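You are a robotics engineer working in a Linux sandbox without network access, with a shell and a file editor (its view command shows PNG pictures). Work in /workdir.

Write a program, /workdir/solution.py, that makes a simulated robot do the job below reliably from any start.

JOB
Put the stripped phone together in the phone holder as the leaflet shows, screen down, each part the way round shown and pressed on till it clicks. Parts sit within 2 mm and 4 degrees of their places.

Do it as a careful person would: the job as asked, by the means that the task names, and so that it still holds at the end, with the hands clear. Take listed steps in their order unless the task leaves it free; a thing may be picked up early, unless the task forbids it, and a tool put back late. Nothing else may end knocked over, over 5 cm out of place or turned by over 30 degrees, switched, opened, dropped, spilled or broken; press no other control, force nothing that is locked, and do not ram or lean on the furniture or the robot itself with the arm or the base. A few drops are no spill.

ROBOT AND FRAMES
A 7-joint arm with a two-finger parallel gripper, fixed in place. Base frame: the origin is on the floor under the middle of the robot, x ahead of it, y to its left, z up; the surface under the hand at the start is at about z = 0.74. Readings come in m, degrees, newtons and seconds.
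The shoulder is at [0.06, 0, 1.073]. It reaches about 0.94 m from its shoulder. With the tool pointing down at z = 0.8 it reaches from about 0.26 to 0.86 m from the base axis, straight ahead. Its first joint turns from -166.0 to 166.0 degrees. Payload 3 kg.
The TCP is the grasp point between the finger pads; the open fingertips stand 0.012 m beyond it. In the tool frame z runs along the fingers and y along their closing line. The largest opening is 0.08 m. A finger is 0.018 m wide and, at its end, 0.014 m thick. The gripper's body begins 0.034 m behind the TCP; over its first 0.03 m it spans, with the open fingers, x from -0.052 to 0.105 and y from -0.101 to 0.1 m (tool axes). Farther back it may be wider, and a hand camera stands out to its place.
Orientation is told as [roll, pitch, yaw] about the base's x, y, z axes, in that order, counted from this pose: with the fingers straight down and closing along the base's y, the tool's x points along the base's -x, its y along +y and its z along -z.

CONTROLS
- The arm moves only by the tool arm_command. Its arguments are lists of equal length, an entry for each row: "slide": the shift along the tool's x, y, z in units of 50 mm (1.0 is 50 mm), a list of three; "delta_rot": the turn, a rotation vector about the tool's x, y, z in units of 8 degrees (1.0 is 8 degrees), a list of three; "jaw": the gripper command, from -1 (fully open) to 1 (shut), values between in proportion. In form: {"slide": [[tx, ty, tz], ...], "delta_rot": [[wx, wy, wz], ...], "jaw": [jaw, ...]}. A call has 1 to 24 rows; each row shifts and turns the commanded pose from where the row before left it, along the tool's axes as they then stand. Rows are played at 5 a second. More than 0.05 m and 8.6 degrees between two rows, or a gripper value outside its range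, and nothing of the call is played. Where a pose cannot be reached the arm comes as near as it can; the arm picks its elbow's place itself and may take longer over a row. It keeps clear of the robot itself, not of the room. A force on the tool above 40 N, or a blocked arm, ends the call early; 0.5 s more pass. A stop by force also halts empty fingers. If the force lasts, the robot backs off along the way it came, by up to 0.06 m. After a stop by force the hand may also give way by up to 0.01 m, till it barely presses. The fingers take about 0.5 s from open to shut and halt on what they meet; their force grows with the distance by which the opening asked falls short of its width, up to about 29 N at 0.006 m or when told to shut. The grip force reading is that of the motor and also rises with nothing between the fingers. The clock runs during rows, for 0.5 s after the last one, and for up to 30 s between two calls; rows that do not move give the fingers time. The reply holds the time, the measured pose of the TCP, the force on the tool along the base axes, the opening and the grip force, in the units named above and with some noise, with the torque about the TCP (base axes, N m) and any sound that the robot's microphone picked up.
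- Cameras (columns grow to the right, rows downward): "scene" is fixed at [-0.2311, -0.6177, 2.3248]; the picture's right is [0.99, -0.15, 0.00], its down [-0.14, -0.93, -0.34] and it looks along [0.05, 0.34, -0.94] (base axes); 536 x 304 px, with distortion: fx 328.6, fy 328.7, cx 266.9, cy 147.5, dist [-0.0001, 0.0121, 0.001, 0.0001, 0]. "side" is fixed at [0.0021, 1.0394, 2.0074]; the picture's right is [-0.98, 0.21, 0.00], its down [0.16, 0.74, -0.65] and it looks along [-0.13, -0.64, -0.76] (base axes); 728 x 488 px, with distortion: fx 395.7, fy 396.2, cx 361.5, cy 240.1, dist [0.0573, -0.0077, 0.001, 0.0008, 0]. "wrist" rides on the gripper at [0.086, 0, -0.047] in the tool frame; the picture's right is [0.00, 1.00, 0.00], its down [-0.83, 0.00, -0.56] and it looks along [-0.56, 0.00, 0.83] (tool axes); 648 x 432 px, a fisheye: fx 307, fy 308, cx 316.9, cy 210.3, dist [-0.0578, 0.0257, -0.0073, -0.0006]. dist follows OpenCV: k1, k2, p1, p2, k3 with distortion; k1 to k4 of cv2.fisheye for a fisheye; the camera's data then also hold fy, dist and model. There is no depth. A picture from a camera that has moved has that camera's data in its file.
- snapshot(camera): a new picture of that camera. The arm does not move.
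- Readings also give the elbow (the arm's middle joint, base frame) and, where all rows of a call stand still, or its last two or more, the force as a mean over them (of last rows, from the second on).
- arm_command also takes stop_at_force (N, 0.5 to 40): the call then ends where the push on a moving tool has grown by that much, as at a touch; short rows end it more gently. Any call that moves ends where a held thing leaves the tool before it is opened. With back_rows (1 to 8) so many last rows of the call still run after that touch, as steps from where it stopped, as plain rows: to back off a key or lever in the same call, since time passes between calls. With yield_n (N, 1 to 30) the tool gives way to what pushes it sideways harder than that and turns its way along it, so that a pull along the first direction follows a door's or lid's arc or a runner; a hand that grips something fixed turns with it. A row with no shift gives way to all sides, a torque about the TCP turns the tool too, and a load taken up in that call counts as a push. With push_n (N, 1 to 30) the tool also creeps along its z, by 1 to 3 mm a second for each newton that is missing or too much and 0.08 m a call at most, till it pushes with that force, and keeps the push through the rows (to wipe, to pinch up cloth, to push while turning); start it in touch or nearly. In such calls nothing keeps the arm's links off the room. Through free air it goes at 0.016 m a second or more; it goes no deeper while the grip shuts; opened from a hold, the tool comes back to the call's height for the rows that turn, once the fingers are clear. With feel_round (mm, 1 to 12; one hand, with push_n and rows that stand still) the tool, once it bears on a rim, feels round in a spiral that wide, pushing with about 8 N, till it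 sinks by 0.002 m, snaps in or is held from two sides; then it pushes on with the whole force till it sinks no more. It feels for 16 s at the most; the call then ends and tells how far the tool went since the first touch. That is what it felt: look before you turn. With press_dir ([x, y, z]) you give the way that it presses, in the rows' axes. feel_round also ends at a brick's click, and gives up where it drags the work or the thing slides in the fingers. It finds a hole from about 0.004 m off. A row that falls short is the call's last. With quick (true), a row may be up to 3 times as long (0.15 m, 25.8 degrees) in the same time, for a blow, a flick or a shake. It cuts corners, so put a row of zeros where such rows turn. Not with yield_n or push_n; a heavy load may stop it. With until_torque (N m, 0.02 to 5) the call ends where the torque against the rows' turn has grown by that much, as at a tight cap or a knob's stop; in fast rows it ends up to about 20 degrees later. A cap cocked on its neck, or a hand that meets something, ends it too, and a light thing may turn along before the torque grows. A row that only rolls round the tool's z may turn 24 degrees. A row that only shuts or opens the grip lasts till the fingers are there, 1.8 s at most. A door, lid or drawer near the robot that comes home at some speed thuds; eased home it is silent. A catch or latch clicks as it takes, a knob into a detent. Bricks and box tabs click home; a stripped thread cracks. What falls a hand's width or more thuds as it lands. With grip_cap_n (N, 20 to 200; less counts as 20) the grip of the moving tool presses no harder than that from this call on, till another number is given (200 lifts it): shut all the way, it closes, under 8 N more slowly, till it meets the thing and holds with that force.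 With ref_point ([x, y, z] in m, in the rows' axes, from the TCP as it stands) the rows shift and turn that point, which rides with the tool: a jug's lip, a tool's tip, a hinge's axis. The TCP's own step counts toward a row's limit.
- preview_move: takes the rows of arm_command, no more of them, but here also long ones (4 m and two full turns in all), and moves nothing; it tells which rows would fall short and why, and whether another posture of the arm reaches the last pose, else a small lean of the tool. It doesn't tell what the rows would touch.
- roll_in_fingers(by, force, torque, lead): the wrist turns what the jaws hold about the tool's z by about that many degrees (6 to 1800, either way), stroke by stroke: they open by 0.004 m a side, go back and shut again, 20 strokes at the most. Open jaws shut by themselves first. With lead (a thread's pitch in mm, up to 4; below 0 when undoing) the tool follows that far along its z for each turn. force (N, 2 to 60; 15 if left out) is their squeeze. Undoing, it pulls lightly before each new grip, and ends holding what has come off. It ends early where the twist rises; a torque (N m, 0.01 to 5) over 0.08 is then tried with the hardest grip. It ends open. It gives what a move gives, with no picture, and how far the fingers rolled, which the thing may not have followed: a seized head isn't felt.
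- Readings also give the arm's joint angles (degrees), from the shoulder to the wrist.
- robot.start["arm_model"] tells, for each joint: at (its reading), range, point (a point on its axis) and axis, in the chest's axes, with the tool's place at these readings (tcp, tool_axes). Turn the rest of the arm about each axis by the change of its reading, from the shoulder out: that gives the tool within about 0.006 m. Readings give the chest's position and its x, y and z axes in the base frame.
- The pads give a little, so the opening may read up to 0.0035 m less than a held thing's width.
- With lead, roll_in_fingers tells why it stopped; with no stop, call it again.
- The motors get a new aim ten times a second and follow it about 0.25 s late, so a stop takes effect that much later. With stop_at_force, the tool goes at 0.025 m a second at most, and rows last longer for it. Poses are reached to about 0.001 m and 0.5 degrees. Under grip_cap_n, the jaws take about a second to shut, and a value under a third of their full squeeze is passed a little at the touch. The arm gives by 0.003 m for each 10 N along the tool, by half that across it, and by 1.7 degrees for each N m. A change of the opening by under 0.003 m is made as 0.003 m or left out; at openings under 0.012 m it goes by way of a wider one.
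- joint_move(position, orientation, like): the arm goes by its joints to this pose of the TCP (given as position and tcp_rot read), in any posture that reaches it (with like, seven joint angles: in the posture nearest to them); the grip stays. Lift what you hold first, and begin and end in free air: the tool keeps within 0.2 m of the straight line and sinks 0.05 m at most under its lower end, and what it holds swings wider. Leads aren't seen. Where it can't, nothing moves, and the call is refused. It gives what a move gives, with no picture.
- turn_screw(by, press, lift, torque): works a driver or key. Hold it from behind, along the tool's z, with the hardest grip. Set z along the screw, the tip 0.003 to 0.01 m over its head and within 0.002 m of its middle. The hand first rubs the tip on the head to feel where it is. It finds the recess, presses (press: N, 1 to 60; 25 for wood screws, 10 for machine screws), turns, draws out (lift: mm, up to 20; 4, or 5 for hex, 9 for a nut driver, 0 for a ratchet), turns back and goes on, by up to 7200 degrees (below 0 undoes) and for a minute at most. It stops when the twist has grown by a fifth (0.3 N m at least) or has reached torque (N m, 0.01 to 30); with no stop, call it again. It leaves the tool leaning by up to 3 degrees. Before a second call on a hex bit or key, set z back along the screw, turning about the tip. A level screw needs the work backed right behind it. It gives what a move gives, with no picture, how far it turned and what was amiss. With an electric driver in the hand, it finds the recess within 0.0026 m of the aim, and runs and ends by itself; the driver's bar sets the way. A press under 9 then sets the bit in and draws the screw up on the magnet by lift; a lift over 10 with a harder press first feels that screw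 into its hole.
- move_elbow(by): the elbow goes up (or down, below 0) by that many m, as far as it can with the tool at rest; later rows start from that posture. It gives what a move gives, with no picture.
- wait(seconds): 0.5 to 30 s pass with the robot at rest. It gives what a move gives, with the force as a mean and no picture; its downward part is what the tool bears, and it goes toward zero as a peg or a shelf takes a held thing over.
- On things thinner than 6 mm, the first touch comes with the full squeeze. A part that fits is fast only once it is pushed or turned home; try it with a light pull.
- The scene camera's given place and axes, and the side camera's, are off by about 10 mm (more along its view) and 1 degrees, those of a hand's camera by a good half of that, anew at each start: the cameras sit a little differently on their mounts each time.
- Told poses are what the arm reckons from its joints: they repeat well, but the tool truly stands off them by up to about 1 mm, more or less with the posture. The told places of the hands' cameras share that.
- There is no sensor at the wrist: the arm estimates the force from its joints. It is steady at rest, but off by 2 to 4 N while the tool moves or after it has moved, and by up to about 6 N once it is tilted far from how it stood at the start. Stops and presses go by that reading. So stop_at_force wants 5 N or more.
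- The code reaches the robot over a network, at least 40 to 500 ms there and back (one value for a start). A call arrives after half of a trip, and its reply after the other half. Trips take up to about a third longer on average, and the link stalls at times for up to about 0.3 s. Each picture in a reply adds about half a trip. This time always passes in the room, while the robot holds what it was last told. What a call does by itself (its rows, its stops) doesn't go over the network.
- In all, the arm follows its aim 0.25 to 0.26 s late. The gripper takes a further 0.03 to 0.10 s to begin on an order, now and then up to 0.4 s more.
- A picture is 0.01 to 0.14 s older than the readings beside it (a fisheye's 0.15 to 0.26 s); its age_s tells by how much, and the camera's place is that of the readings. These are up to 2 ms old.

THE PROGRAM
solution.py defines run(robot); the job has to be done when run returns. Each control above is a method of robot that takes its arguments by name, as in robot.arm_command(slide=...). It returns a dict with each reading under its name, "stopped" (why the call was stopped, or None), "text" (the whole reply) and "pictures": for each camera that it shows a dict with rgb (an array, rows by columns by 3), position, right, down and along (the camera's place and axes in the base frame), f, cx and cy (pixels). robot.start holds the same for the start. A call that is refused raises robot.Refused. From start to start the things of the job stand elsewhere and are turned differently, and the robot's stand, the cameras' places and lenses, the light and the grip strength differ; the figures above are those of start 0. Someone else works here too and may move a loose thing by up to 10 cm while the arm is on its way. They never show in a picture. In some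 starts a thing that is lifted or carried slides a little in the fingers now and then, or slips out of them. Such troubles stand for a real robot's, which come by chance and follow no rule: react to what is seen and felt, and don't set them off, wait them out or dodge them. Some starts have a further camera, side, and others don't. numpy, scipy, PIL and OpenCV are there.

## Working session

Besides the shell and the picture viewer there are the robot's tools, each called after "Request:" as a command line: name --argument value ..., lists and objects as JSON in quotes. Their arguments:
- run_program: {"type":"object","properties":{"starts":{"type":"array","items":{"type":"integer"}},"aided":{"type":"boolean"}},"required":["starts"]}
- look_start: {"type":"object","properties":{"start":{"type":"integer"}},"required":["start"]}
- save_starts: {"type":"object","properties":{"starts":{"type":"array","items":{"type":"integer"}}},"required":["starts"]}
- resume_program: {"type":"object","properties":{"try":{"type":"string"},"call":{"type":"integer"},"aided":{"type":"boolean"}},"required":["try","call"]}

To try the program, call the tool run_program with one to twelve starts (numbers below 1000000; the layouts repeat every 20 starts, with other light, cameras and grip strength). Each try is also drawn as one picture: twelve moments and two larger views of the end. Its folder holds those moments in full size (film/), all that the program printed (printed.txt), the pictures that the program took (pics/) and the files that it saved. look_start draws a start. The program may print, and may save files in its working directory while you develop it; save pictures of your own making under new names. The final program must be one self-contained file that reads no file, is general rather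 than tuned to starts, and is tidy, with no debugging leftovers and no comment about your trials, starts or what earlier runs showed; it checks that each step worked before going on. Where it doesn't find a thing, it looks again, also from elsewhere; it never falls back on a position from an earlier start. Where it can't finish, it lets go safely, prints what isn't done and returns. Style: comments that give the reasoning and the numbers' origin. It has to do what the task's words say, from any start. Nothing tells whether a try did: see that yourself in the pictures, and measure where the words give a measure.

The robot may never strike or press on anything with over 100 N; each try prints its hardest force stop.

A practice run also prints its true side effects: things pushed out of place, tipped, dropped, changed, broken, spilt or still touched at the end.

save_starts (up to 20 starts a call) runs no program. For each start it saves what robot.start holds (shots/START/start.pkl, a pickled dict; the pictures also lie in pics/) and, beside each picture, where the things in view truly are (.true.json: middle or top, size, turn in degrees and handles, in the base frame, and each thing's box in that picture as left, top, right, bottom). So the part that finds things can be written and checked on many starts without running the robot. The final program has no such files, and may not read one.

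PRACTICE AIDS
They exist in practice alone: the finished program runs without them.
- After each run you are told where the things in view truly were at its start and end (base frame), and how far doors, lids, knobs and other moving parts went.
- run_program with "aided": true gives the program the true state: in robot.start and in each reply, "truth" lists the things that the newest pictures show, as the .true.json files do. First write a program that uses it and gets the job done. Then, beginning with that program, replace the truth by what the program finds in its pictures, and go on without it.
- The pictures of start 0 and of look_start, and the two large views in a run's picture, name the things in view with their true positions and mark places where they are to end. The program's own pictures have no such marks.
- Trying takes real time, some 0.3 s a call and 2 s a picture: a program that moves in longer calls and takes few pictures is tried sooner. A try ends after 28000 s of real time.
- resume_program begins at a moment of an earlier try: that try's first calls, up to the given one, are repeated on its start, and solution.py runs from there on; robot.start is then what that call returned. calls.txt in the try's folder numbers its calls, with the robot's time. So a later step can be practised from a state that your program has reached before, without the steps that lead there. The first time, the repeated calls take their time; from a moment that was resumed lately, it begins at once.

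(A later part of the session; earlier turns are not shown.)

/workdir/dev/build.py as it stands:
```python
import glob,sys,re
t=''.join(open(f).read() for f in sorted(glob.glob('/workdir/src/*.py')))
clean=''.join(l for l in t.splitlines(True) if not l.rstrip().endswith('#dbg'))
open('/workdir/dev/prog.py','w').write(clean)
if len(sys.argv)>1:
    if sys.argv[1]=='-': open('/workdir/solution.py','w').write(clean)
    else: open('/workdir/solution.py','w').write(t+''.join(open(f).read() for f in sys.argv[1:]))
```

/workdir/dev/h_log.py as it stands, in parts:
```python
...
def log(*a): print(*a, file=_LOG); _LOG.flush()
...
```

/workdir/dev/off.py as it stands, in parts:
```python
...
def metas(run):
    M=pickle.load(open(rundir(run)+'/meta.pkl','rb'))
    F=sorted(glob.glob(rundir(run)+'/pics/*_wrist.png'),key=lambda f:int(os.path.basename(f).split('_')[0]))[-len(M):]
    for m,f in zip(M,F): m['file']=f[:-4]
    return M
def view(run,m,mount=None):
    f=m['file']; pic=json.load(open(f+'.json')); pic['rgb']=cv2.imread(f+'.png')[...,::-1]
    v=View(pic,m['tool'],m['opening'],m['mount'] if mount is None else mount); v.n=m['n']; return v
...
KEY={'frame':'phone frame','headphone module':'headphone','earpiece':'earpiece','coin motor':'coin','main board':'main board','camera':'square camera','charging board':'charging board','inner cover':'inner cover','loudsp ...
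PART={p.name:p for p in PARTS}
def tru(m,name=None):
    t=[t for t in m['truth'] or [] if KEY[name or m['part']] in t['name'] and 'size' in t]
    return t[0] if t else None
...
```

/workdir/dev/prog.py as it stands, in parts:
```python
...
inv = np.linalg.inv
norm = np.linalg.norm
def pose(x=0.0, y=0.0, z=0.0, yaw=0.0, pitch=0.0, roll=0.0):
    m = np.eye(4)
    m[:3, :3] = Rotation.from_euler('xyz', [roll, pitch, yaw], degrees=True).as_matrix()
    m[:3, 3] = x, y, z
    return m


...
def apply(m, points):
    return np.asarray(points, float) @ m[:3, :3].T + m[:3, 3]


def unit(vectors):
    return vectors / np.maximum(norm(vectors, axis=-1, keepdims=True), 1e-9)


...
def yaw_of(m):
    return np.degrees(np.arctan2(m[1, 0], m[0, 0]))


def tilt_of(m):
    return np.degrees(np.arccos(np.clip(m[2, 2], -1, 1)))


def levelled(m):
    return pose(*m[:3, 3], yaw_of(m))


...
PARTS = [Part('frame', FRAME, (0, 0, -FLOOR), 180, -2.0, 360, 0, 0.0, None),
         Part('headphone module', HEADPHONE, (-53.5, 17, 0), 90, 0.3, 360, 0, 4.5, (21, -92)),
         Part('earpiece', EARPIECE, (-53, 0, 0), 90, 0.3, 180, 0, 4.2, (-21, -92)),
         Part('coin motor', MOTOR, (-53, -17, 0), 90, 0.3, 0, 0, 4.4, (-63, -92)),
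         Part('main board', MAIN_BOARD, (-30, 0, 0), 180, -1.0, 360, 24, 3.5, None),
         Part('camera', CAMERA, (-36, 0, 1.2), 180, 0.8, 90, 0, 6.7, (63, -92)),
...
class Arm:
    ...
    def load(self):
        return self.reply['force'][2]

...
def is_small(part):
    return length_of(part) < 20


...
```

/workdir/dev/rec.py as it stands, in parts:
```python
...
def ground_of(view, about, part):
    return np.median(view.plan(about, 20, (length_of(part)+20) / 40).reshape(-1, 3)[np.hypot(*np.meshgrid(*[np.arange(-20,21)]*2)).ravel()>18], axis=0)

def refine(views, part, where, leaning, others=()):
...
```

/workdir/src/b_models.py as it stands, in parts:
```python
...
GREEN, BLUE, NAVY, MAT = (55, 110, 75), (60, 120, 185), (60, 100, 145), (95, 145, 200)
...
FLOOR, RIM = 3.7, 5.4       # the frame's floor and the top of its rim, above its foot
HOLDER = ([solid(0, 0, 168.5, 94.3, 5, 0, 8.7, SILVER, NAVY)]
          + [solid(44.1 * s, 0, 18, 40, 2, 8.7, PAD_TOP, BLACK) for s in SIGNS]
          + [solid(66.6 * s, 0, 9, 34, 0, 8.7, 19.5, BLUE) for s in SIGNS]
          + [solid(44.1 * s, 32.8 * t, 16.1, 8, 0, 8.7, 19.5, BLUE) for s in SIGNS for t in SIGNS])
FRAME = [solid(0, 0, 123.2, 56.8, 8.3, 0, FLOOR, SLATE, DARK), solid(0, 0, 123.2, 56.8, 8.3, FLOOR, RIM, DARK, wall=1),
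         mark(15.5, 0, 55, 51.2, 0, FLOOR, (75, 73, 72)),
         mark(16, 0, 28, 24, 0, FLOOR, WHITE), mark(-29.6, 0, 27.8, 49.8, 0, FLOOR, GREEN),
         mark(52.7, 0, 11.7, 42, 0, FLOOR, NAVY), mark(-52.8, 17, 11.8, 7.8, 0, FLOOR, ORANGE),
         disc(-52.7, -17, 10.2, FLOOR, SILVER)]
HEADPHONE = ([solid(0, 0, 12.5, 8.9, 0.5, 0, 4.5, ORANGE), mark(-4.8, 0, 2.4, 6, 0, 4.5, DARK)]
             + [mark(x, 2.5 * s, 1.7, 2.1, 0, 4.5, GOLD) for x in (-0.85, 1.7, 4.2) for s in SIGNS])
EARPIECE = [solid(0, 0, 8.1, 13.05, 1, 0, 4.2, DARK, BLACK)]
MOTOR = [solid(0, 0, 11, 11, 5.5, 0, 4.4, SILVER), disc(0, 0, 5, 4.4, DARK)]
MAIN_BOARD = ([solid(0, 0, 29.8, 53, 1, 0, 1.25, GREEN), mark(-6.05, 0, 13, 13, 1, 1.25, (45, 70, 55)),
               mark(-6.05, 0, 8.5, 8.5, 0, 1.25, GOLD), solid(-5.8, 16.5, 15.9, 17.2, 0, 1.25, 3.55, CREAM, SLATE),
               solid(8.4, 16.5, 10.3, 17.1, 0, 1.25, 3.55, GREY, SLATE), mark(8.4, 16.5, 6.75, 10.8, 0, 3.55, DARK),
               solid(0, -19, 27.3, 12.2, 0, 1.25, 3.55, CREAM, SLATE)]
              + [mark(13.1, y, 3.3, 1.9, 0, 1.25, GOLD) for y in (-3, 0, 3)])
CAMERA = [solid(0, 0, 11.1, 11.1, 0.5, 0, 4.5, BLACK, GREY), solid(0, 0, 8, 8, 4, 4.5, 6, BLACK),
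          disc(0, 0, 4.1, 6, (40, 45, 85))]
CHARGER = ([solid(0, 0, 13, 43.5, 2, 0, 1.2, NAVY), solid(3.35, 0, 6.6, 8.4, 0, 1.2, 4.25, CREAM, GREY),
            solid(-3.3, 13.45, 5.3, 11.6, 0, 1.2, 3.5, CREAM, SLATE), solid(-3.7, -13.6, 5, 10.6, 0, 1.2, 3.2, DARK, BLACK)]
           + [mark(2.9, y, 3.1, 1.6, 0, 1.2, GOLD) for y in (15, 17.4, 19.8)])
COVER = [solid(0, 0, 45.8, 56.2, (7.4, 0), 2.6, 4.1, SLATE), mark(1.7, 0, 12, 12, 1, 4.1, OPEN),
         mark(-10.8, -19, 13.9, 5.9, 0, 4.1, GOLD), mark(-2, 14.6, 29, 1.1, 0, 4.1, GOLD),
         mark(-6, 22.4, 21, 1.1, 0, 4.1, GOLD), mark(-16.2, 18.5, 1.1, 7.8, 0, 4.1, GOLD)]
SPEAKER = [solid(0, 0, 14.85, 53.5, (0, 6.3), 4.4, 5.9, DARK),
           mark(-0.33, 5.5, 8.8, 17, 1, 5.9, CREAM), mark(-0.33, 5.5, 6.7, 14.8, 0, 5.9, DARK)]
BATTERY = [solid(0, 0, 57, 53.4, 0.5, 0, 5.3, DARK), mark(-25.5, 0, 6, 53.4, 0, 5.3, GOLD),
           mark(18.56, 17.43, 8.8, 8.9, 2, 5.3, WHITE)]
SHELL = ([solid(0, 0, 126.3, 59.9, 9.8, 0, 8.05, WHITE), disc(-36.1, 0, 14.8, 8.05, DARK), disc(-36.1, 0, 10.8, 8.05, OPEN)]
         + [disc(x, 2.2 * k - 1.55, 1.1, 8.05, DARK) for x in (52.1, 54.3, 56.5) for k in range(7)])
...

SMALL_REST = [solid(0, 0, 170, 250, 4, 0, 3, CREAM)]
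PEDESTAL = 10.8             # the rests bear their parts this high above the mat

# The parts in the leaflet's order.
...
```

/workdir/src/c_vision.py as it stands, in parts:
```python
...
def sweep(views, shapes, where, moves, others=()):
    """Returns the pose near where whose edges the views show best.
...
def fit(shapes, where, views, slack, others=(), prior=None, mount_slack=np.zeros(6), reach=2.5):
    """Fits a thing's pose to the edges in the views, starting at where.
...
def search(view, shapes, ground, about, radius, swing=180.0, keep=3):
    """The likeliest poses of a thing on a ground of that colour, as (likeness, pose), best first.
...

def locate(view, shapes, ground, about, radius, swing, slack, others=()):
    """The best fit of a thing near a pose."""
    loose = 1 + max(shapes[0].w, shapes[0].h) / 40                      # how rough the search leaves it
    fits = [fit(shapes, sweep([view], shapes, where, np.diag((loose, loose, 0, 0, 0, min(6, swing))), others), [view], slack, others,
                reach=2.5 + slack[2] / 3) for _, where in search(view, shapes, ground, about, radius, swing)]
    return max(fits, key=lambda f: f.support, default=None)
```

View /workdir/v/a.png

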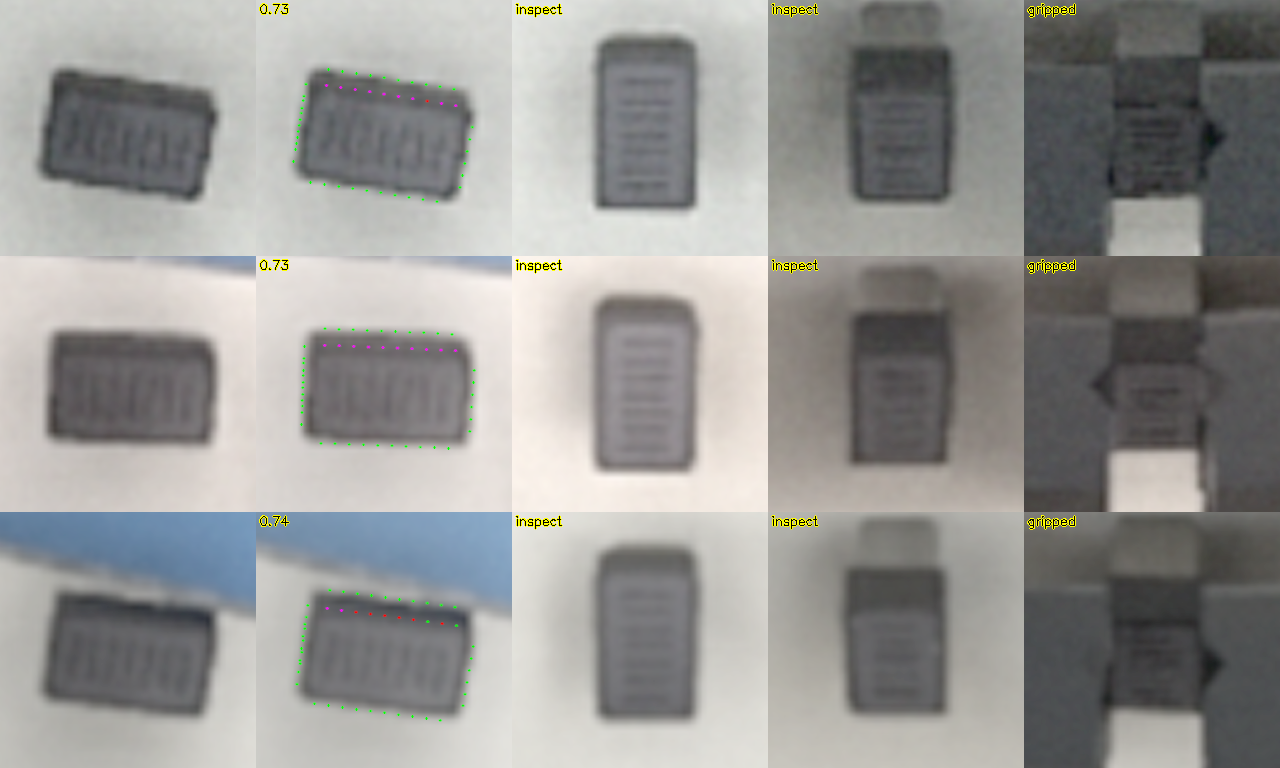

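```bash
cd /workdir/dev; cat > t11.py <<'E'
from rec import *
R={}
for s in sys.argv[1:]:
    M=metas('019_start'+s)
    for name in KEY:
        ms=[m for m in M if m['part']==name and m['label']=='inspect'][:2]
        if len(ms)<2: continue
        t=tru(ms[0]) or tru(ms[1]); c=1e3*np.array(t['centre']); vs=[view('',m) for m in ms]; hint=pose(c[0]+1.5,c[1]-1,751,t['yaw'])
        for other in ([p for p in PARTS if is_small(p)] if is_small(PART[name]) else [PART[name]]):
            hits=search(vs[0], other.shapes, ground_of(vs[0],hint,other), hint, 16, other.period/2, keep=2)
            for lean in (0,1):
                fs=[(refine(vs,other,w,lean),l) for l,w in hits]; fs.sort(key=lambda f:-f[0].support)
                R.setdefault((name,other.name,lean),[]).append((fs[0][0].support,fs[0][1],fs[1][0].support if len(fs)>1 else 0,fs[0][0].pose[2,3]-751,tilt_of(fs[0][0].pose)) if fs else (0,0,0,0,0))
pickle.dump(R,open('/tmp/R%s.pkl'%sys.argv[1],'wb'))
E
(python t11.py 3 4 5 6 & python t11.py 10 13 15 19; wait); python - <<'E'
import pickle,numpy as np
A=pickle.load(open('/tmp/R3.pkl','rb')); B=pickle.load(open('/tmp/R10.pkl','rb'))
for k in A:
    if k[2]==0:
        a=np.array(A[k]+B[k]); b=np.array(A[k[:2]+(1,)]+B[k[:2]+(1,)])
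        print('%-16s as %-16s sup %.2f-%.2f like %.2f-%.2f 2nd<%.2f z %.1f..%.1f | lean sup %.2f-%.2f gain<%.2f tilt<%.0f'%(k[0],k[1],a[:,0].min(),a[:,0].max(),a[:,1].min(),a[:,1].max(),a[:,2].max(),a[:,3].min(),a[:,3].max(),b[:,0].min(),b[:,0].max(),(b[:,0]-a[:,0]).max(),b[:,4].max()))
E
```

```text
frame            as frame            sup 0.56-0.82 like 0.81-0.94 2nd<0.31 z 0.1..1.2 | lean sup 0.56-0.82 gain<0.00 tilt<0
headphone module as headphone module sup 0.65-0.94 like 0.80-0.88 2nd<0.52 z 0.2..1.5 | lean sup 0.63-0.93 gain<0.03 tilt<6
headphone module as earpiece         sup 0.67-0.81 like 0.51-0.66 2nd<0.79 z 0.0..1.8 | lean sup 0.71-0.85 gain<0.10 tilt<11
headphone module as coin motor       sup 0.29-0.42 like 0.25-0.49 2nd<0.39 z -7.9..2.2 | lean sup 0.33-0.50 gain<0.12 tilt<37
headphone module as camera           sup 0.38-0.52 like 0.55-0.69 2nd<0.40 z -4.1..-0.3 | lean sup 0.41-0.54 gain<0.13 tilt<27
earpiece         as headphone module sup 0.38-0.49 like 0.59-0.83 2nd<0.43 z -8.8..0.6 | lean sup 0.41-0.54 gain<0.09 tilt<39
earpiece         as earpiece         sup 0.76-0.89 like 0.91-0.95 2nd<0.46 z -0.1..1.2 | lean sup 0.77-0.90 gain<0.07 tilt<10
earpiece         as coin motor       sup 0.34-0.45 like 0.40-0.60 2nd<0.38 z -4.9..4.7 | lean sup 0.36-0.47 gain<0.07 tilt<36
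earpiece         as camera           sup 0.37-0.42 like 0.72-0.78 2nd<0.38 z -9.6..2.9 | lean sup 0.31-0.46 gain<0.09 tilt<50
coin motor       as headphone module sup 0.26-0.32 like 0.45-0.59 2nd<0.29 z -11.0..2.1 | lean sup 0.27-0.41 gain<0.16 tilt<44
coin motor       as earpiece         sup 0.28-0.42 like 0.44-0.66 2nd<0.33 z -6.4..-4.5 | lean sup 0.33-0.48 gain<0.17 tilt<41
coin motor       as coin motor       sup 0.74-0.83 like 0.63-0.83 2nd<0.33 z 0.2..0.8 | lean sup 0.68-0.84 gain<0.01 tilt<13
coin motor       as camera           sup 0.25-0.32 like 0.52-0.68 2nd<0.30 z -7.8..-2.0 | lean sup 0.26-0.36 gain<0.08 tilt<43
main board       as main board       sup 0.79-0.89 like 0.72-0.87 2nd<0.15 z -0.1..1.4 | lean sup 0.79-0.89 gain<0.00 tilt<1
camera           as headphone module sup 0.31-0.42 like 0.45-0.66 2nd<0.40 z -13.7..4.4 | lean sup 0.32-0.43 gain<0.11 tilt<35
camera           as earpiece         sup 0.36-0.53 like 0.74-0.83 2nd<0.31 z 0.2..3.3 | lean sup 0.39-0.61 gain<0.15 tilt<44
camera           as coin motor       sup 0.27-0.36 like 0.28-0.39 2nd<0.28 z -0.2..11.5 | lean sup 0.30-0.58 gain<0.25 tilt<37
camera           as camera           sup 0.66-0.89 like 0.94-0.96 2nd<0.46 z -0.4..0.8 | lean sup 0.65-0.90 gain<0.02 tilt<3
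charging board   as charging board   sup 0.77-0.87 like 0.76-0.88 2nd<0.30 z -0.3..0.8 | lean sup 0.78-0.87 gain<0.01 tilt<2
inner cover      as inner cover      sup 0.88-0.95 like 0.84-0.94 2nd<0.37 z 0.1..1.5 | lean sup 0.89-0.95 gain<0.00 tilt<1
loudspeaker      as loudspeaker      sup 0.83-0.97 like 0.81-0.93 2nd<0.44 z 0.2..1.8 | lean sup 0.84-0.99 gain<0.04 tilt<2
battery          as battery          sup 0.77-0.99 like 0.86-0.89 2nd<0.49 z 0.3..1.1 | lean sup 0.77-0.99 gain<0.00 tilt<1
back shell       as back shell       sup 0.78-0.93 like 0.54-0.69 2nd<0.42 z -0.4..0.9 | lean sup 0.78-0.93 gain<0.00 tilt<0
```

```bash
cd /workdir/dev; python - <<'E'
from off import *
import re
for f in sorted(glob.glob('/workdir/runs/01[59]_*/log.txt')):
    cur=None; out=[]
    for l in open(f):
        if l.startswith('===='): cur=re.match(r'==== (.*) \d+',l).group(1)
        m=re.match(r'\s+truth (.*?) (\[.*)',l)
        if m and not (cur and KEY[cur] in m.group(1)): out.append('%s: %s %s'%(cur,m.group(1),m.group(2)))
    print(f[14:-8],len(out),'; '.join(out)[:330])
# holder-frame places of the rests, leaflet and mat edge over all layouts
P=[]
for s in range(20):
    T={}
    for f in glob.glob('/workdir/shots/%d/pics/*.true.json'%s):
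        d=json.load(open(f)); d=d if isinstance(d,list) else d.get('things',d)
        for t in d: T[t['name']]=t
    if s==0: print(list(T))
E
```

```text
015_start0 2 earpiece: headphone module [595, -31, 763] (-91.0, 0); coin motor: headphone module [595, -32, 763] (-91.0, 0)
015_start1 0 
015_start14 18 earpiece: phone frame [539, 349, 760] (-45.0, 0); earpiece: headphone module [514, 399, 763] (-45.0, 0); main board: phone frame [540, 349, 760] (-45.0, 0); main board: coin motor [490, 374, 763] (-45.0, 0); main board: grilled earpiece [502, 386, 763] (-45.0, 0); main board: headphone module [514, 399, 763] (-44.0, 0); charging
015_start17 8 coin motor: phone frame [468, 561, 760] (-45.0, 0); main board: phone frame [469, 561, 760] (-45.0, 0); inner cover: phone main board [448, 582, 762] (-45.0, 0); inner cover: square camera [443, 586, 765] (-46.0, 0); loudspeaker: coin motor [419, 586, 763] (-45.0, 0); loudspeaker: grilled earpiece [432, 598, 763] (-44.0, 0); bat
015_start2 5 headphone module: phone frame [433, 384, 760] (-45.0, 0); main board: phone frame [434, 384, 760] (-45.0, 0); charging board: phone main board [412, 405, 762] (-45.0, 0); loudspeaker: phone main board [412, 405, 762] (-44.0, 0); battery: phone main board [412, 406, 762] (-45.0, 0)
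015_start9 11 coin motor: grilled earpiece [538, 492, 763] (-46.0, 0); main board: grilled earpiece [538, 492, 763] (-45.0, 0); camera: coin motor [525, 480, 763] (-45.0, 0); camera: grilled earpiece [537, 492, 763] (-45.0, 0); inner cover: phone main board [553, 477, 762] (-45.0, 0); inner cover: square camera [549, 481, 765] (-41.0, 0); lou
019_start10 10 earpiece: headphone module [549, 434, 763] (-43.0, 0); charging board: grilled earpiece [537, 422, 763] (-44.0, 0); charging board: phone main board [554, 405, 762] (-45.0, 0); inner cover: phone main board [554, 406, 762] (-45.0, 0); loudspeaker: phone main board [554, 405, 762] (-45.0, 0); loudspeaker: square camera [549, 409,
019_start12 7 headphone module: coin motor [191, 460, 753] (-37.0, 0); earpiece: headphone module [478, 434, 763] (-45.0, 0); camera: headphone module [479, 434, 763] (-45.0, 0); charging board: coin motor [455, 409, 763] (-45.0, 0); charging board: headphone module [478, 434, 763] (-44.0, 0); charging board: phone main board [483, 405, 762] 
019_start13 18 coin motor: grilled earpiece [432, 598, 763] (-45.0, 0); main board: phone frame [468, 561, 760] (-45.0, 0); main board: coin motor [419, 587, 763] (-43.0, 0); main board: grilled earpiece [431, 599, 763] (-44.0, 0); camera: phone frame [469, 561, 760] (-45.0, 0); camera: grilled earpiece [431, 599, 763] (-45.0, 0); camera: phon
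019_start15 16 earpiece: headphone module [302, 470, 763] (-45.0, 0); coin motor: headphone module [302, 469, 763] (-45.0, 0); main board: headphone module [302, 470, 763] (-45.0, 0); camera: grilled earpiece [290, 457, 763] (-44.0, 0); camera: headphone module [301, 470, 763] (-45.0, 0); charging board: headphone module [301, 469, 763] (-45.0
019_start18 1 headphone module: phone frame [498, 531, 761] (-46.0, 1)
019_start19 12 earpiece: long loudspeaker [493, 572, 754] (-56.0, 0); earpiece: phone frame [540, 420, 760] (-45.0, 0); earpiece: headphone module [514, 469, 763] (-44.0, 0); coin motor: phone frame [539, 420, 760] (-45.0, 0); coin motor: headphone module [514, 470, 763] (-44.0, 0); main board: coin motor [490, 445, 763] (-44.0, 0); main board
019_start3 12 earpiece: small parts rest [339, 518, 748] (-35.0, 0); earpiece: phone frame [504, 385, 760] (-45.0, 0); earpiece: headphone module [478, 434, 763] (-44.0, 0); coin motor: phone frame [504, 384, 760] (-45.0, 0); coin motor: headphone module [479, 434, 763] (-44.0, 0); camera: coin motor [455, 409, 763] (-45.0, 0); camera: headph
019_start4 19 headphone module: phone frame [504, 385, 760] (-45.0, 0); earpiece: square camera [332, 374, 754] (-33.0, 0); earpiece: phone frame [504, 384, 760] (-45.0, 0); coin motor: grilled earpiece [467, 422, 763] (-45.0, 0); main board: square camera [332, 375, 754] (-33.0, 0); main board: coin motor [454, 410, 763] (-45.0, 0); main boa
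019_start5 11 coin motor: phone frame [468, 490, 760] (-45.0, 0); coin motor: headphone module [443, 540, 763] (-45.0, 0); main board: phone frame [469, 491, 760] (-45.0, 0); camera: headphone module [443, 540, 763] (-44.0, 0); charging board: square camera [443, 516, 765] (-46.0, 0); inner cover: square camera [443, 516, 765] (-47.0, 0); bat
019_start6 17 earpiece: phone frame [434, 384, 761] (-45.0, 1); earpiece: headphone module [408, 434, 763] (-44.0, 1); coin motor: phone frame [434, 384, 760] (-45.0, 0); coin motor: grilled earpiece [396, 422, 763] (-45.0, 0); coin motor: headphone module [408, 434, 763] (-44.0, 0); camera: phone frame [433, 385, 760] (-45.0, 0); camera: pho
019_start7 0 
019_start8 10 headphone module: phone frame [469, 278, 760] (-45.0, 0); main board: phone frame [469, 279, 760] (-45.0, 0); main board: coin motor [419, 304, 763] (-45.0, 0); main board: grilled earpiece [431, 316, 763] (-44.0, 0); camera: phone main board [447, 300, 762] (-45.0, 0); charging board: phone frame [469, 278, 760] (-45.0, 0); cha
['phone frame', 'coin motor', 'grilled earpiece', 'headphone module', 'phone main board', 'square camera', 'narrow charging board', 'inner cover', 'long loudspeaker', 'flat battery', 'phone back shell', 'large parts rest', 'phone leaflet', 'small parts rest']
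```

```bash
cd /workdir/dev; python - <<'E'
from off import *
# staging spot clearance in the layouts that were run (holder pose from meta, rests from truth)
for f in sorted(glob.glob('/workdir/runs/01[59]_*/meta.pkl')):
    M=pickle.load(open(f,'rb')); H=[m['extra']['holder'] for m in M if m.get('extra') and 'holder' in m['extra']]
    if not H: continue
    H=H[0]; T={}
    for m in M:
        for t in m['truth'] or []: T.setdefault(t['name'],t)
    out=[]
    for n,(w,h) in (('small parts rest',(170,250)),('large parts rest',(160,270))):
        if n not in T: continue
        t=T[n]; R=inv(H)@pose(1e3*t['centre'][0],1e3*t['centre'][1],740,t['yaw'])
        x,y=np.meshgrid(np.linspace(-w/2,w/2,41),np.linspace(-h/2,h/2,41)); p=apply(R,np.c_[x.ravel(),y.ravel(),0*x.ravel()])
        d=np.hypot(np.maximum(np.abs(p[:,0])-63,0),np.maximum(np.abs(p[:,1]+105)-30,0)).min()
        out.append('%s (%.0f,%.0f,%.0f) gap %.0f'%(n[:5],R[0,3],R[1,3],yaw_of(R),d))
    t=T.get('phone leaflet')
    if t: R=inv(H)@pose(1e3*t['centre'][0],1e3*t['centre'][1],740,t['yaw']); out.append('leaflet (%.0f,%.0f,%.0f)'%(R[0,3],R[1,3],yaw_of(R)))
    s=apply(H,(0,-105,0)); print(f[14:-9],'spot r %.0f'%np.hypot(s[0]-60,s[1]),'; '.join(out))
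E
```

```text
015_start0 spot r 422 small (-234,-35,2) gap 82; large (243,-39,25) gap 99; leaflet (8,271,-3)
015_start1 spot r 481 small (-230,6,-5) gap 88; large (219,-21,9) gap 83; leaflet (73,301,-13)
015_start14 spot r 490 small (-231,-60,-8) gap 84; large (219,-6,6) gap 83; leaflet (56,293,-12)
015_start17 spot r 591 small (-230,-4,-1) gap 83; large (199,-47,-26) gap 5; leaflet (-8,279,-5)
015_start2 spot r 430 small (-209,-14,10) gap 41; large (251,-34,-20) gap 66; leaflet (65,271,9)
015_start9 spot r 582 small (-217,-42,-16) gap 73; large (182,-9,-8) gap 21; leaflet (-56,312,9)
019_start10 spot r 538 small (-220,-10,-15) gap 83; large (199,-32,13) gap 62; leaflet (95,294,-13)
019_start12 spot r 483 small (-225,-71,8) gap 66; large (193,-3,22) gap 68; leaflet (45,275,0)
019_start13 spot r 591 small (-240,-11,-3) gap 95; large (204,-49,-23) gap 15; leaflet (48,303,4)
019_start15 spot r 395 small (-201,19,-5) gap 60; large (220,-13,-18) gap 39; leaflet (17,280,1)
019_start18 spot r 583 small (-196,-78,6) gap 41; large (233,4,0) gap 90; leaflet (-93,293,-15)
019_start19 spot r 533 small (-195,3,-11) gap 60; large (196,-16,8) gap 59; leaflet (-74,307,-12)
019_start3 spot r 483 small (-210,-24,10) gap 41; large (215,-30,1) gap 73; leaflet (60,255,1)
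019_start4 spot r 483 small (-195,-51,12) gap 27; large (252,-40,-9) gap 91; leaflet (-45,315,9)
019_start5 spot r 534 small (-192,16,-12) gap 59; large (249,-23,-23) gap 60; leaflet (8,315,-10)
019_start6 spot r 431 small (-202,-29,-7) gap 58; large (184,-58,0) gap 41; leaflet (-87,288,8)
019_start7 spot r 433 small (-234,6,-6) gap 93; large (234,7,-2) gap 86; leaflet (3,318,9)
019_start8 spot r 391 small (-233,12,3) gap 78; large (251,-39,-11) gap 86; leaflet (19,268,-4)
```

```bash
cd /workdir; python - <<'E'
s=open('src/b_models.py').read()
a=s.index("\n\nSMALL_REST")
s=s[:a].rstrip('\n')+'''


# The two rests, and where on the mat (in the holder's axes) each is looked for first.
Rest = namedtuple('Rest', 'w h side')
SMALL_REST, LARGE_REST = Rest(170, 250, -1), Rest(160, 270, 1)
REST_TOP, PEDESTAL = 3.0, 10.8      # heights above the mat of their plates and of the parts on them

# The parts in the leaflet's order.
#   rest, slot  the rest that offers it, and its place there: only a hint where to look first
#   seat        where its foot belongs: x and y in the frame, and z above the frame's floor
#   turn        the hand's yaw against the part: 180 grips it across the phone, 90 along it,
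#               whichever leaves the fingers room beside the parts that are already in
#   tip         the fingertips' height above its foot: low, but clear of the frame's rim if possible
#   period      the turn after which it looks the same again (0: it is round)
#   spread      the opening of the fingers that press it, wide so that a large part goes down level
#   pressed     the height above the floor at which those fingers rest on it once it is home
#   force       the first push (N): half as much again as its clips need; the frame has none
Part = namedtuple('Part', 'name shapes rest slot seat turn tip period spread pressed force')
PARTS = [Part('frame', FRAME, LARGE_REST, (0, -92), (0, 0, -FLOOR), 180, -2.0, 360, 0, 0.0, 0),
         Part('headphone module', HEADPHONE, SMALL_REST, (21, -92), (-53.5, 17, 0), 90, -0.2, 360, 0, 4.5, 15),
         Part('earpiece', EARPIECE, SMALL_REST, (-21, -92), (-53, 0, 0), 90, -0.2, 180, 0, 4.2, 15),
         Part('coin motor', MOTOR, SMALL_REST, (-63, -92), (-53, -17, 0), 90, -0.2, 0, 0, 4.4, 15),
         Part('main board', MAIN_BOARD, SMALL_REST, (-44, -10), (-30, 0, 0), 180, -1.0, 360, 24, 3.5, 23),
         Part('camera', CAMERA, SMALL_REST, (63, -92), (-36, 0, 1.2), 180, 0.3, 90, 0, 6.7, 15),
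         Part('charging board', CHARGER, SMALL_REST, (40, -10), (53, 0, 0), 180, -1.0, 360, 0, 4.2, 21),
         Part('inner cover', COVER, SMALL_REST, (-40, 82), (-37.7, 0, 1.7), 180, 0.3, 360, 24, 5.8, 21),
         Part('loudspeaker', SPEAKER, SMALL_REST, (40, 82), (53.3, 0, 0), 180, 1.5, 360, 0, 5.9, 21),
         Part('battery', BATTERY, LARGE_REST, (0, 0), (16, 0, 0), 180, 1.0, 360, 0, 5.3, 21),
         Part('back shell', SHELL, LARGE_REST, (0, 92), (0, 0, -1), 180, 1.0, 360, 24, 7.1, 30)]


def top_of(part):
    return max(s.top for s in part.shapes)


def length_of(part):
    return max(part.shapes[0].w, part.shapes[0].h)


def is_small(part):
    """Small enough to vanish between the 18 mm wide fingers."""
    return length_of(part) < 18
'''
open('src/b_models.py','w').write(s)

s=open('src/c_vision.py').read()
a=s.index("def locate(")
s=s[:a]+'''def locate_holder(view, about, radius, swing, slack):
    """The best fit of the holder near a pose, or None if the view doesn't show it."""
    moves = np.diag((5, 5, 0, 0, 0, 6))                                 # how rough the search leaves it
    fits = [fit(HOLDER, sweep([view], HOLDER, where, moves), [view], slack, reach=7.5)
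            for _, where in search(view, HOLDER, MAT, about, radius, swing)]
    return max((f for f in fits if f.support > 0.65), key=lambda f: f.support, default=None)


def sightings(view, part, hint):
    """The likeliest poses of a part within 16 mm of a hint, on whatever ground is round it."""
    plan = view.plan(levelled(hint), 20, (length_of(part) + 20) / 40)
    ground = np.median(np.vstack([plan[0], plan[-1], plan[:, 0], plan[:, -1]]), axis=0)
    return search(view, part.shapes, ground, levelled(hint), 16, part.period / 2, keep=2)


def recognise(views, part, hint, others):
    """Fits a part near a hint to a steep and a slanting view. Returns the fit, or None, and a
    merit by which it can be compared with other parts in the same place."""
    body, hits = part.shapes[0], sightings(views[0], part, hint)
    loose, turn = 1.5 + length_of(part) / 40, 6 if part.period else 0

    def best(rise, give):
        fits = []
        for _, where in hits:
            # One view leaves the distance open, so the part may lie anywhere along its line of sight.
            sight = unit(apply(inv(where), views[0].camera[:3, 3]))
            pitch, roll = np.minimum(30, np.degrees(rise / np.array([body.w, body.h])))
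            where = sweep(views, part.shapes, where, [*np.diag((loose, loose, 0, roll, pitch, turn)), (*14 * sight, 0, 0, 0)], others)
            fits.append(fit(part.shapes, where, views, (3, 3, 3, give, give, turn), others, reach=3))
        return max(fits, key=lambda f: f.support)

    if not hits:
        return None, 0.0
    found = best(0, 0.3)
    # A part that has fallen may lean on something, one end up to 26 mm above the other. The tilt
    # of a small one hardly shows, so there it is only believed if a level fit fails.
    if found.support < (0.55 if is_small(part) else 0.85):
        leaning = best(26, 4)
        if leaning.support > found.support + 0.05:
            found = leaning
    # The right part gets a support of 0.55 to 1, a wrong way round or upside down 0.5 at most.
    return found if found.support > 0.5 else None, found.support + hits[0][0]


def track(view, part, held, wide):
    """Fits the part between the fingers; the fit's pose is in tool axes.

    Closing pads let it ride up by 2 mm and roll by 8 degrees. With wide it is also sought where a
    slide along the pads may have taken it. The camera can't tell whether a small part went along
    the tool's x or z, so for these all of a slide is put down to z.
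    """
    expected, small = view.tool @ held, is_small(part)
    axes = np.kron(np.eye(2), held[:3, :3])             # turns moves in tool axes into the part's
    slack = np.abs(np.array([0.3 if small else 2, 1, 2, 4, 2, 0.5]) @ axes)
    extents = [(0, 1, 2.5, 8, 0, 0)] + wide * [(0, 1, 5, 8, 0, 0) if small else (8, 1, 4, 5, 8, 0)]
    starts = [sweep([view], part.shapes, expected, np.diag(extent) @ axes) for extent in extents]
    fits = [fit(part.shapes, start, [view], slack, prior=prior) for start, prior in zip(starts, (expected, starts[-1]))]
    found = fits[-1] if fits[-1].support > fits[0].support + 0.1 else fits[0]
    return found._replace(pose=inv(view.tool) @ found.pose)
'''
open('src/c_vision.py','w').write(s)
E
cat > src/e_job.py <<'E'
E
python dev/build.py; cd dev; cat > t12.py <<'E'
from off import *
rng=np.random.default_rng(1); R={}
for s in sys.argv[1:]:
    M=metas('019_start'+s)
    for name,part in PART.items():
        hs=[m for m in M if m['part']==name and m['label']=='hover']; gs=[m for m in M if m['part']==name and m['label']=='gripped']
        if not hs: continue
        g,h=view('',gs[-1]),view('',hs[-1]); held=hs[-1]['extra']['held']
        if name=='frame': g=view('',gs[-1],hs[-1]['mount'])
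        a=track(g,part,pose(z=-0.7)@held,False); t0=time.time(); b=track(h,part,a.pose,True); dt=time.time()-t0
        d=b.pose[:3,3]-a.pose[:3,3]; row=[a.support,b.support,d[0],d[2],dt]
        if s=='18': print(name,np.round(row,2))
        for k in range(3):
            ang=rng.uniform(0,2*np.pi) if k else 0; sl=rng.uniform(2.5,6)*np.array([np.cos(ang)*rng.choice([-1,1]),0,0.4*np.sin(ang)])
            c=track(h,part,pose(*-sl)@b.pose,True); e=c.pose[:3,3]-b.pose[:3,3]
            row+= [c.support, norm(e) if not is_small(part) else abs(e[2]+sl[2])]
        if s!='18': R.setdefault(name,[]).append(row)
pickle.dump(R,open('/tmp/R%s.pkl'%sys.argv[1],'wb'))
E
(python t12.py 3 4 5 6 18 & python t12.py 10 13 15 19; wait); python - <<'E'
import pickle,numpy as np
np.set_printoptions(precision=1,suppress=True,linewidth=250)
A=pickle.load(open('/tmp/R3.pkl','rb')); B=pickle.load(open('/tmp/R10.pkl','rb'))
for k in A:
    a=np.array(A[k]+B[k])
    print('%-16s grip %.2f hover %.2f dx %.1f dz'%(k,a[:,0].min(),a[:,1].min(),np.abs(a[:,2]).max()),a[:,3],'%.1fs'%a[:,4].mean(),'| slid: sup %.2f'%a[:,5::2].min(),np.sort(a[:,6::2].ravel())[[0,1,2,-3,-2,-1]])
E
```

```text
frame [ 0.65  0.64 -3.54  0.1   0.38]
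headphone module [0.8  0.93 0.05 1.15 0.08]
earpiece [ 0.85  0.59 -0.01 -0.21  0.05]
frame            grip 0.61 hover 0.56 dx 0.1 dz [ 0.1 -0.  -0.   0.   0.   0.   0.   0. ] 0.4s | slid: sup 0.56 [0.  0.  0.  0.  0.  0.1]
headphone module grip 0.77 hover 0.84 dx 0.3 dz [-0.2  0.   0.1  0.  -0.3 -0.1 -0.1 -0.1] 0.1s | slid: sup 0.66 [0.8 0.8 0.9 3.9 4.2 4.2]
earpiece         grip 0.87 hover 0.57 dx 0.0 dz [-0.1 -0.1 -0.1 -0.1 -0.  -0.  -0.3 -0.2] 0.0s | slid: sup 0.59 [1.  1.  1.6 3.6 4.4 4.8]
coin motor       grip 0.87 hover 0.89 dx 0.1 dz [-0.1 -0.   0.1  0.1 -0.2 -0.  -0.1 -0.2] 0.1s | slid: sup 0.65 [1.8 1.9 1.9 3.6 4.3 4.4]
main board       grip 0.73 hover 0.74 dx 0.2 dz [ 0.   0.  -0.1  0.1 -0.  -0.1  0.  -0.2] 0.3s | slid: sup 0.74 [0.  0.  0.  0.1 0.2 0.2]
camera           grip 0.53 hover 0.58 dx 0.0 dz [-0.1 -0.1 -0.2  0.   0.   0.1 -0.   0. ] 0.1s | slid: sup 0.43 [1.2 1.5 1.5 3.7 3.8 4. ]
charging board   grip 0.74 hover 0.64 dx 0.5 dz [ 0.2 -0.   0.2  0.1  0.2  0.   0.3 -0.3] 0.3s | slid: sup 0.63 [0.  0.  0.1 0.3 0.4 0.8]
inner cover      grip 0.87 hover 0.88 dx 0.2 dz [ 0.   0.   0.  -0.   0.   0.1  0.   0. ] 0.3s | slid: sup 0.82 [0.  0.  0.  0.7 1.2 1.2]
loudspeaker      grip 0.77 hover 0.68 dx 0.4 dz [ 0.1 -0.  -0.   0.2  0.  -0.  -0.  -0.1] 0.3s | slid: sup 0.67 [0.  0.  0.  0.4 0.5 0.9]
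battery          grip 0.89 hover 0.81 dx 0.6 dz [0.5 0.5 0.3 0.5 0.4 0.4 0.5 0.4] 0.3s | slid: sup 0.72 [0.  0.  0.  2.  4.5 6.3]
back shell       grip 0.83 hover 0.80 dx 0.1 dz [-0.   0.  -0.  -0.1 -0.   0.2 -0.  -0. ] 0.3s | slid: sup 0.80 [0. 0. 0. 0. 0. 0.]
```

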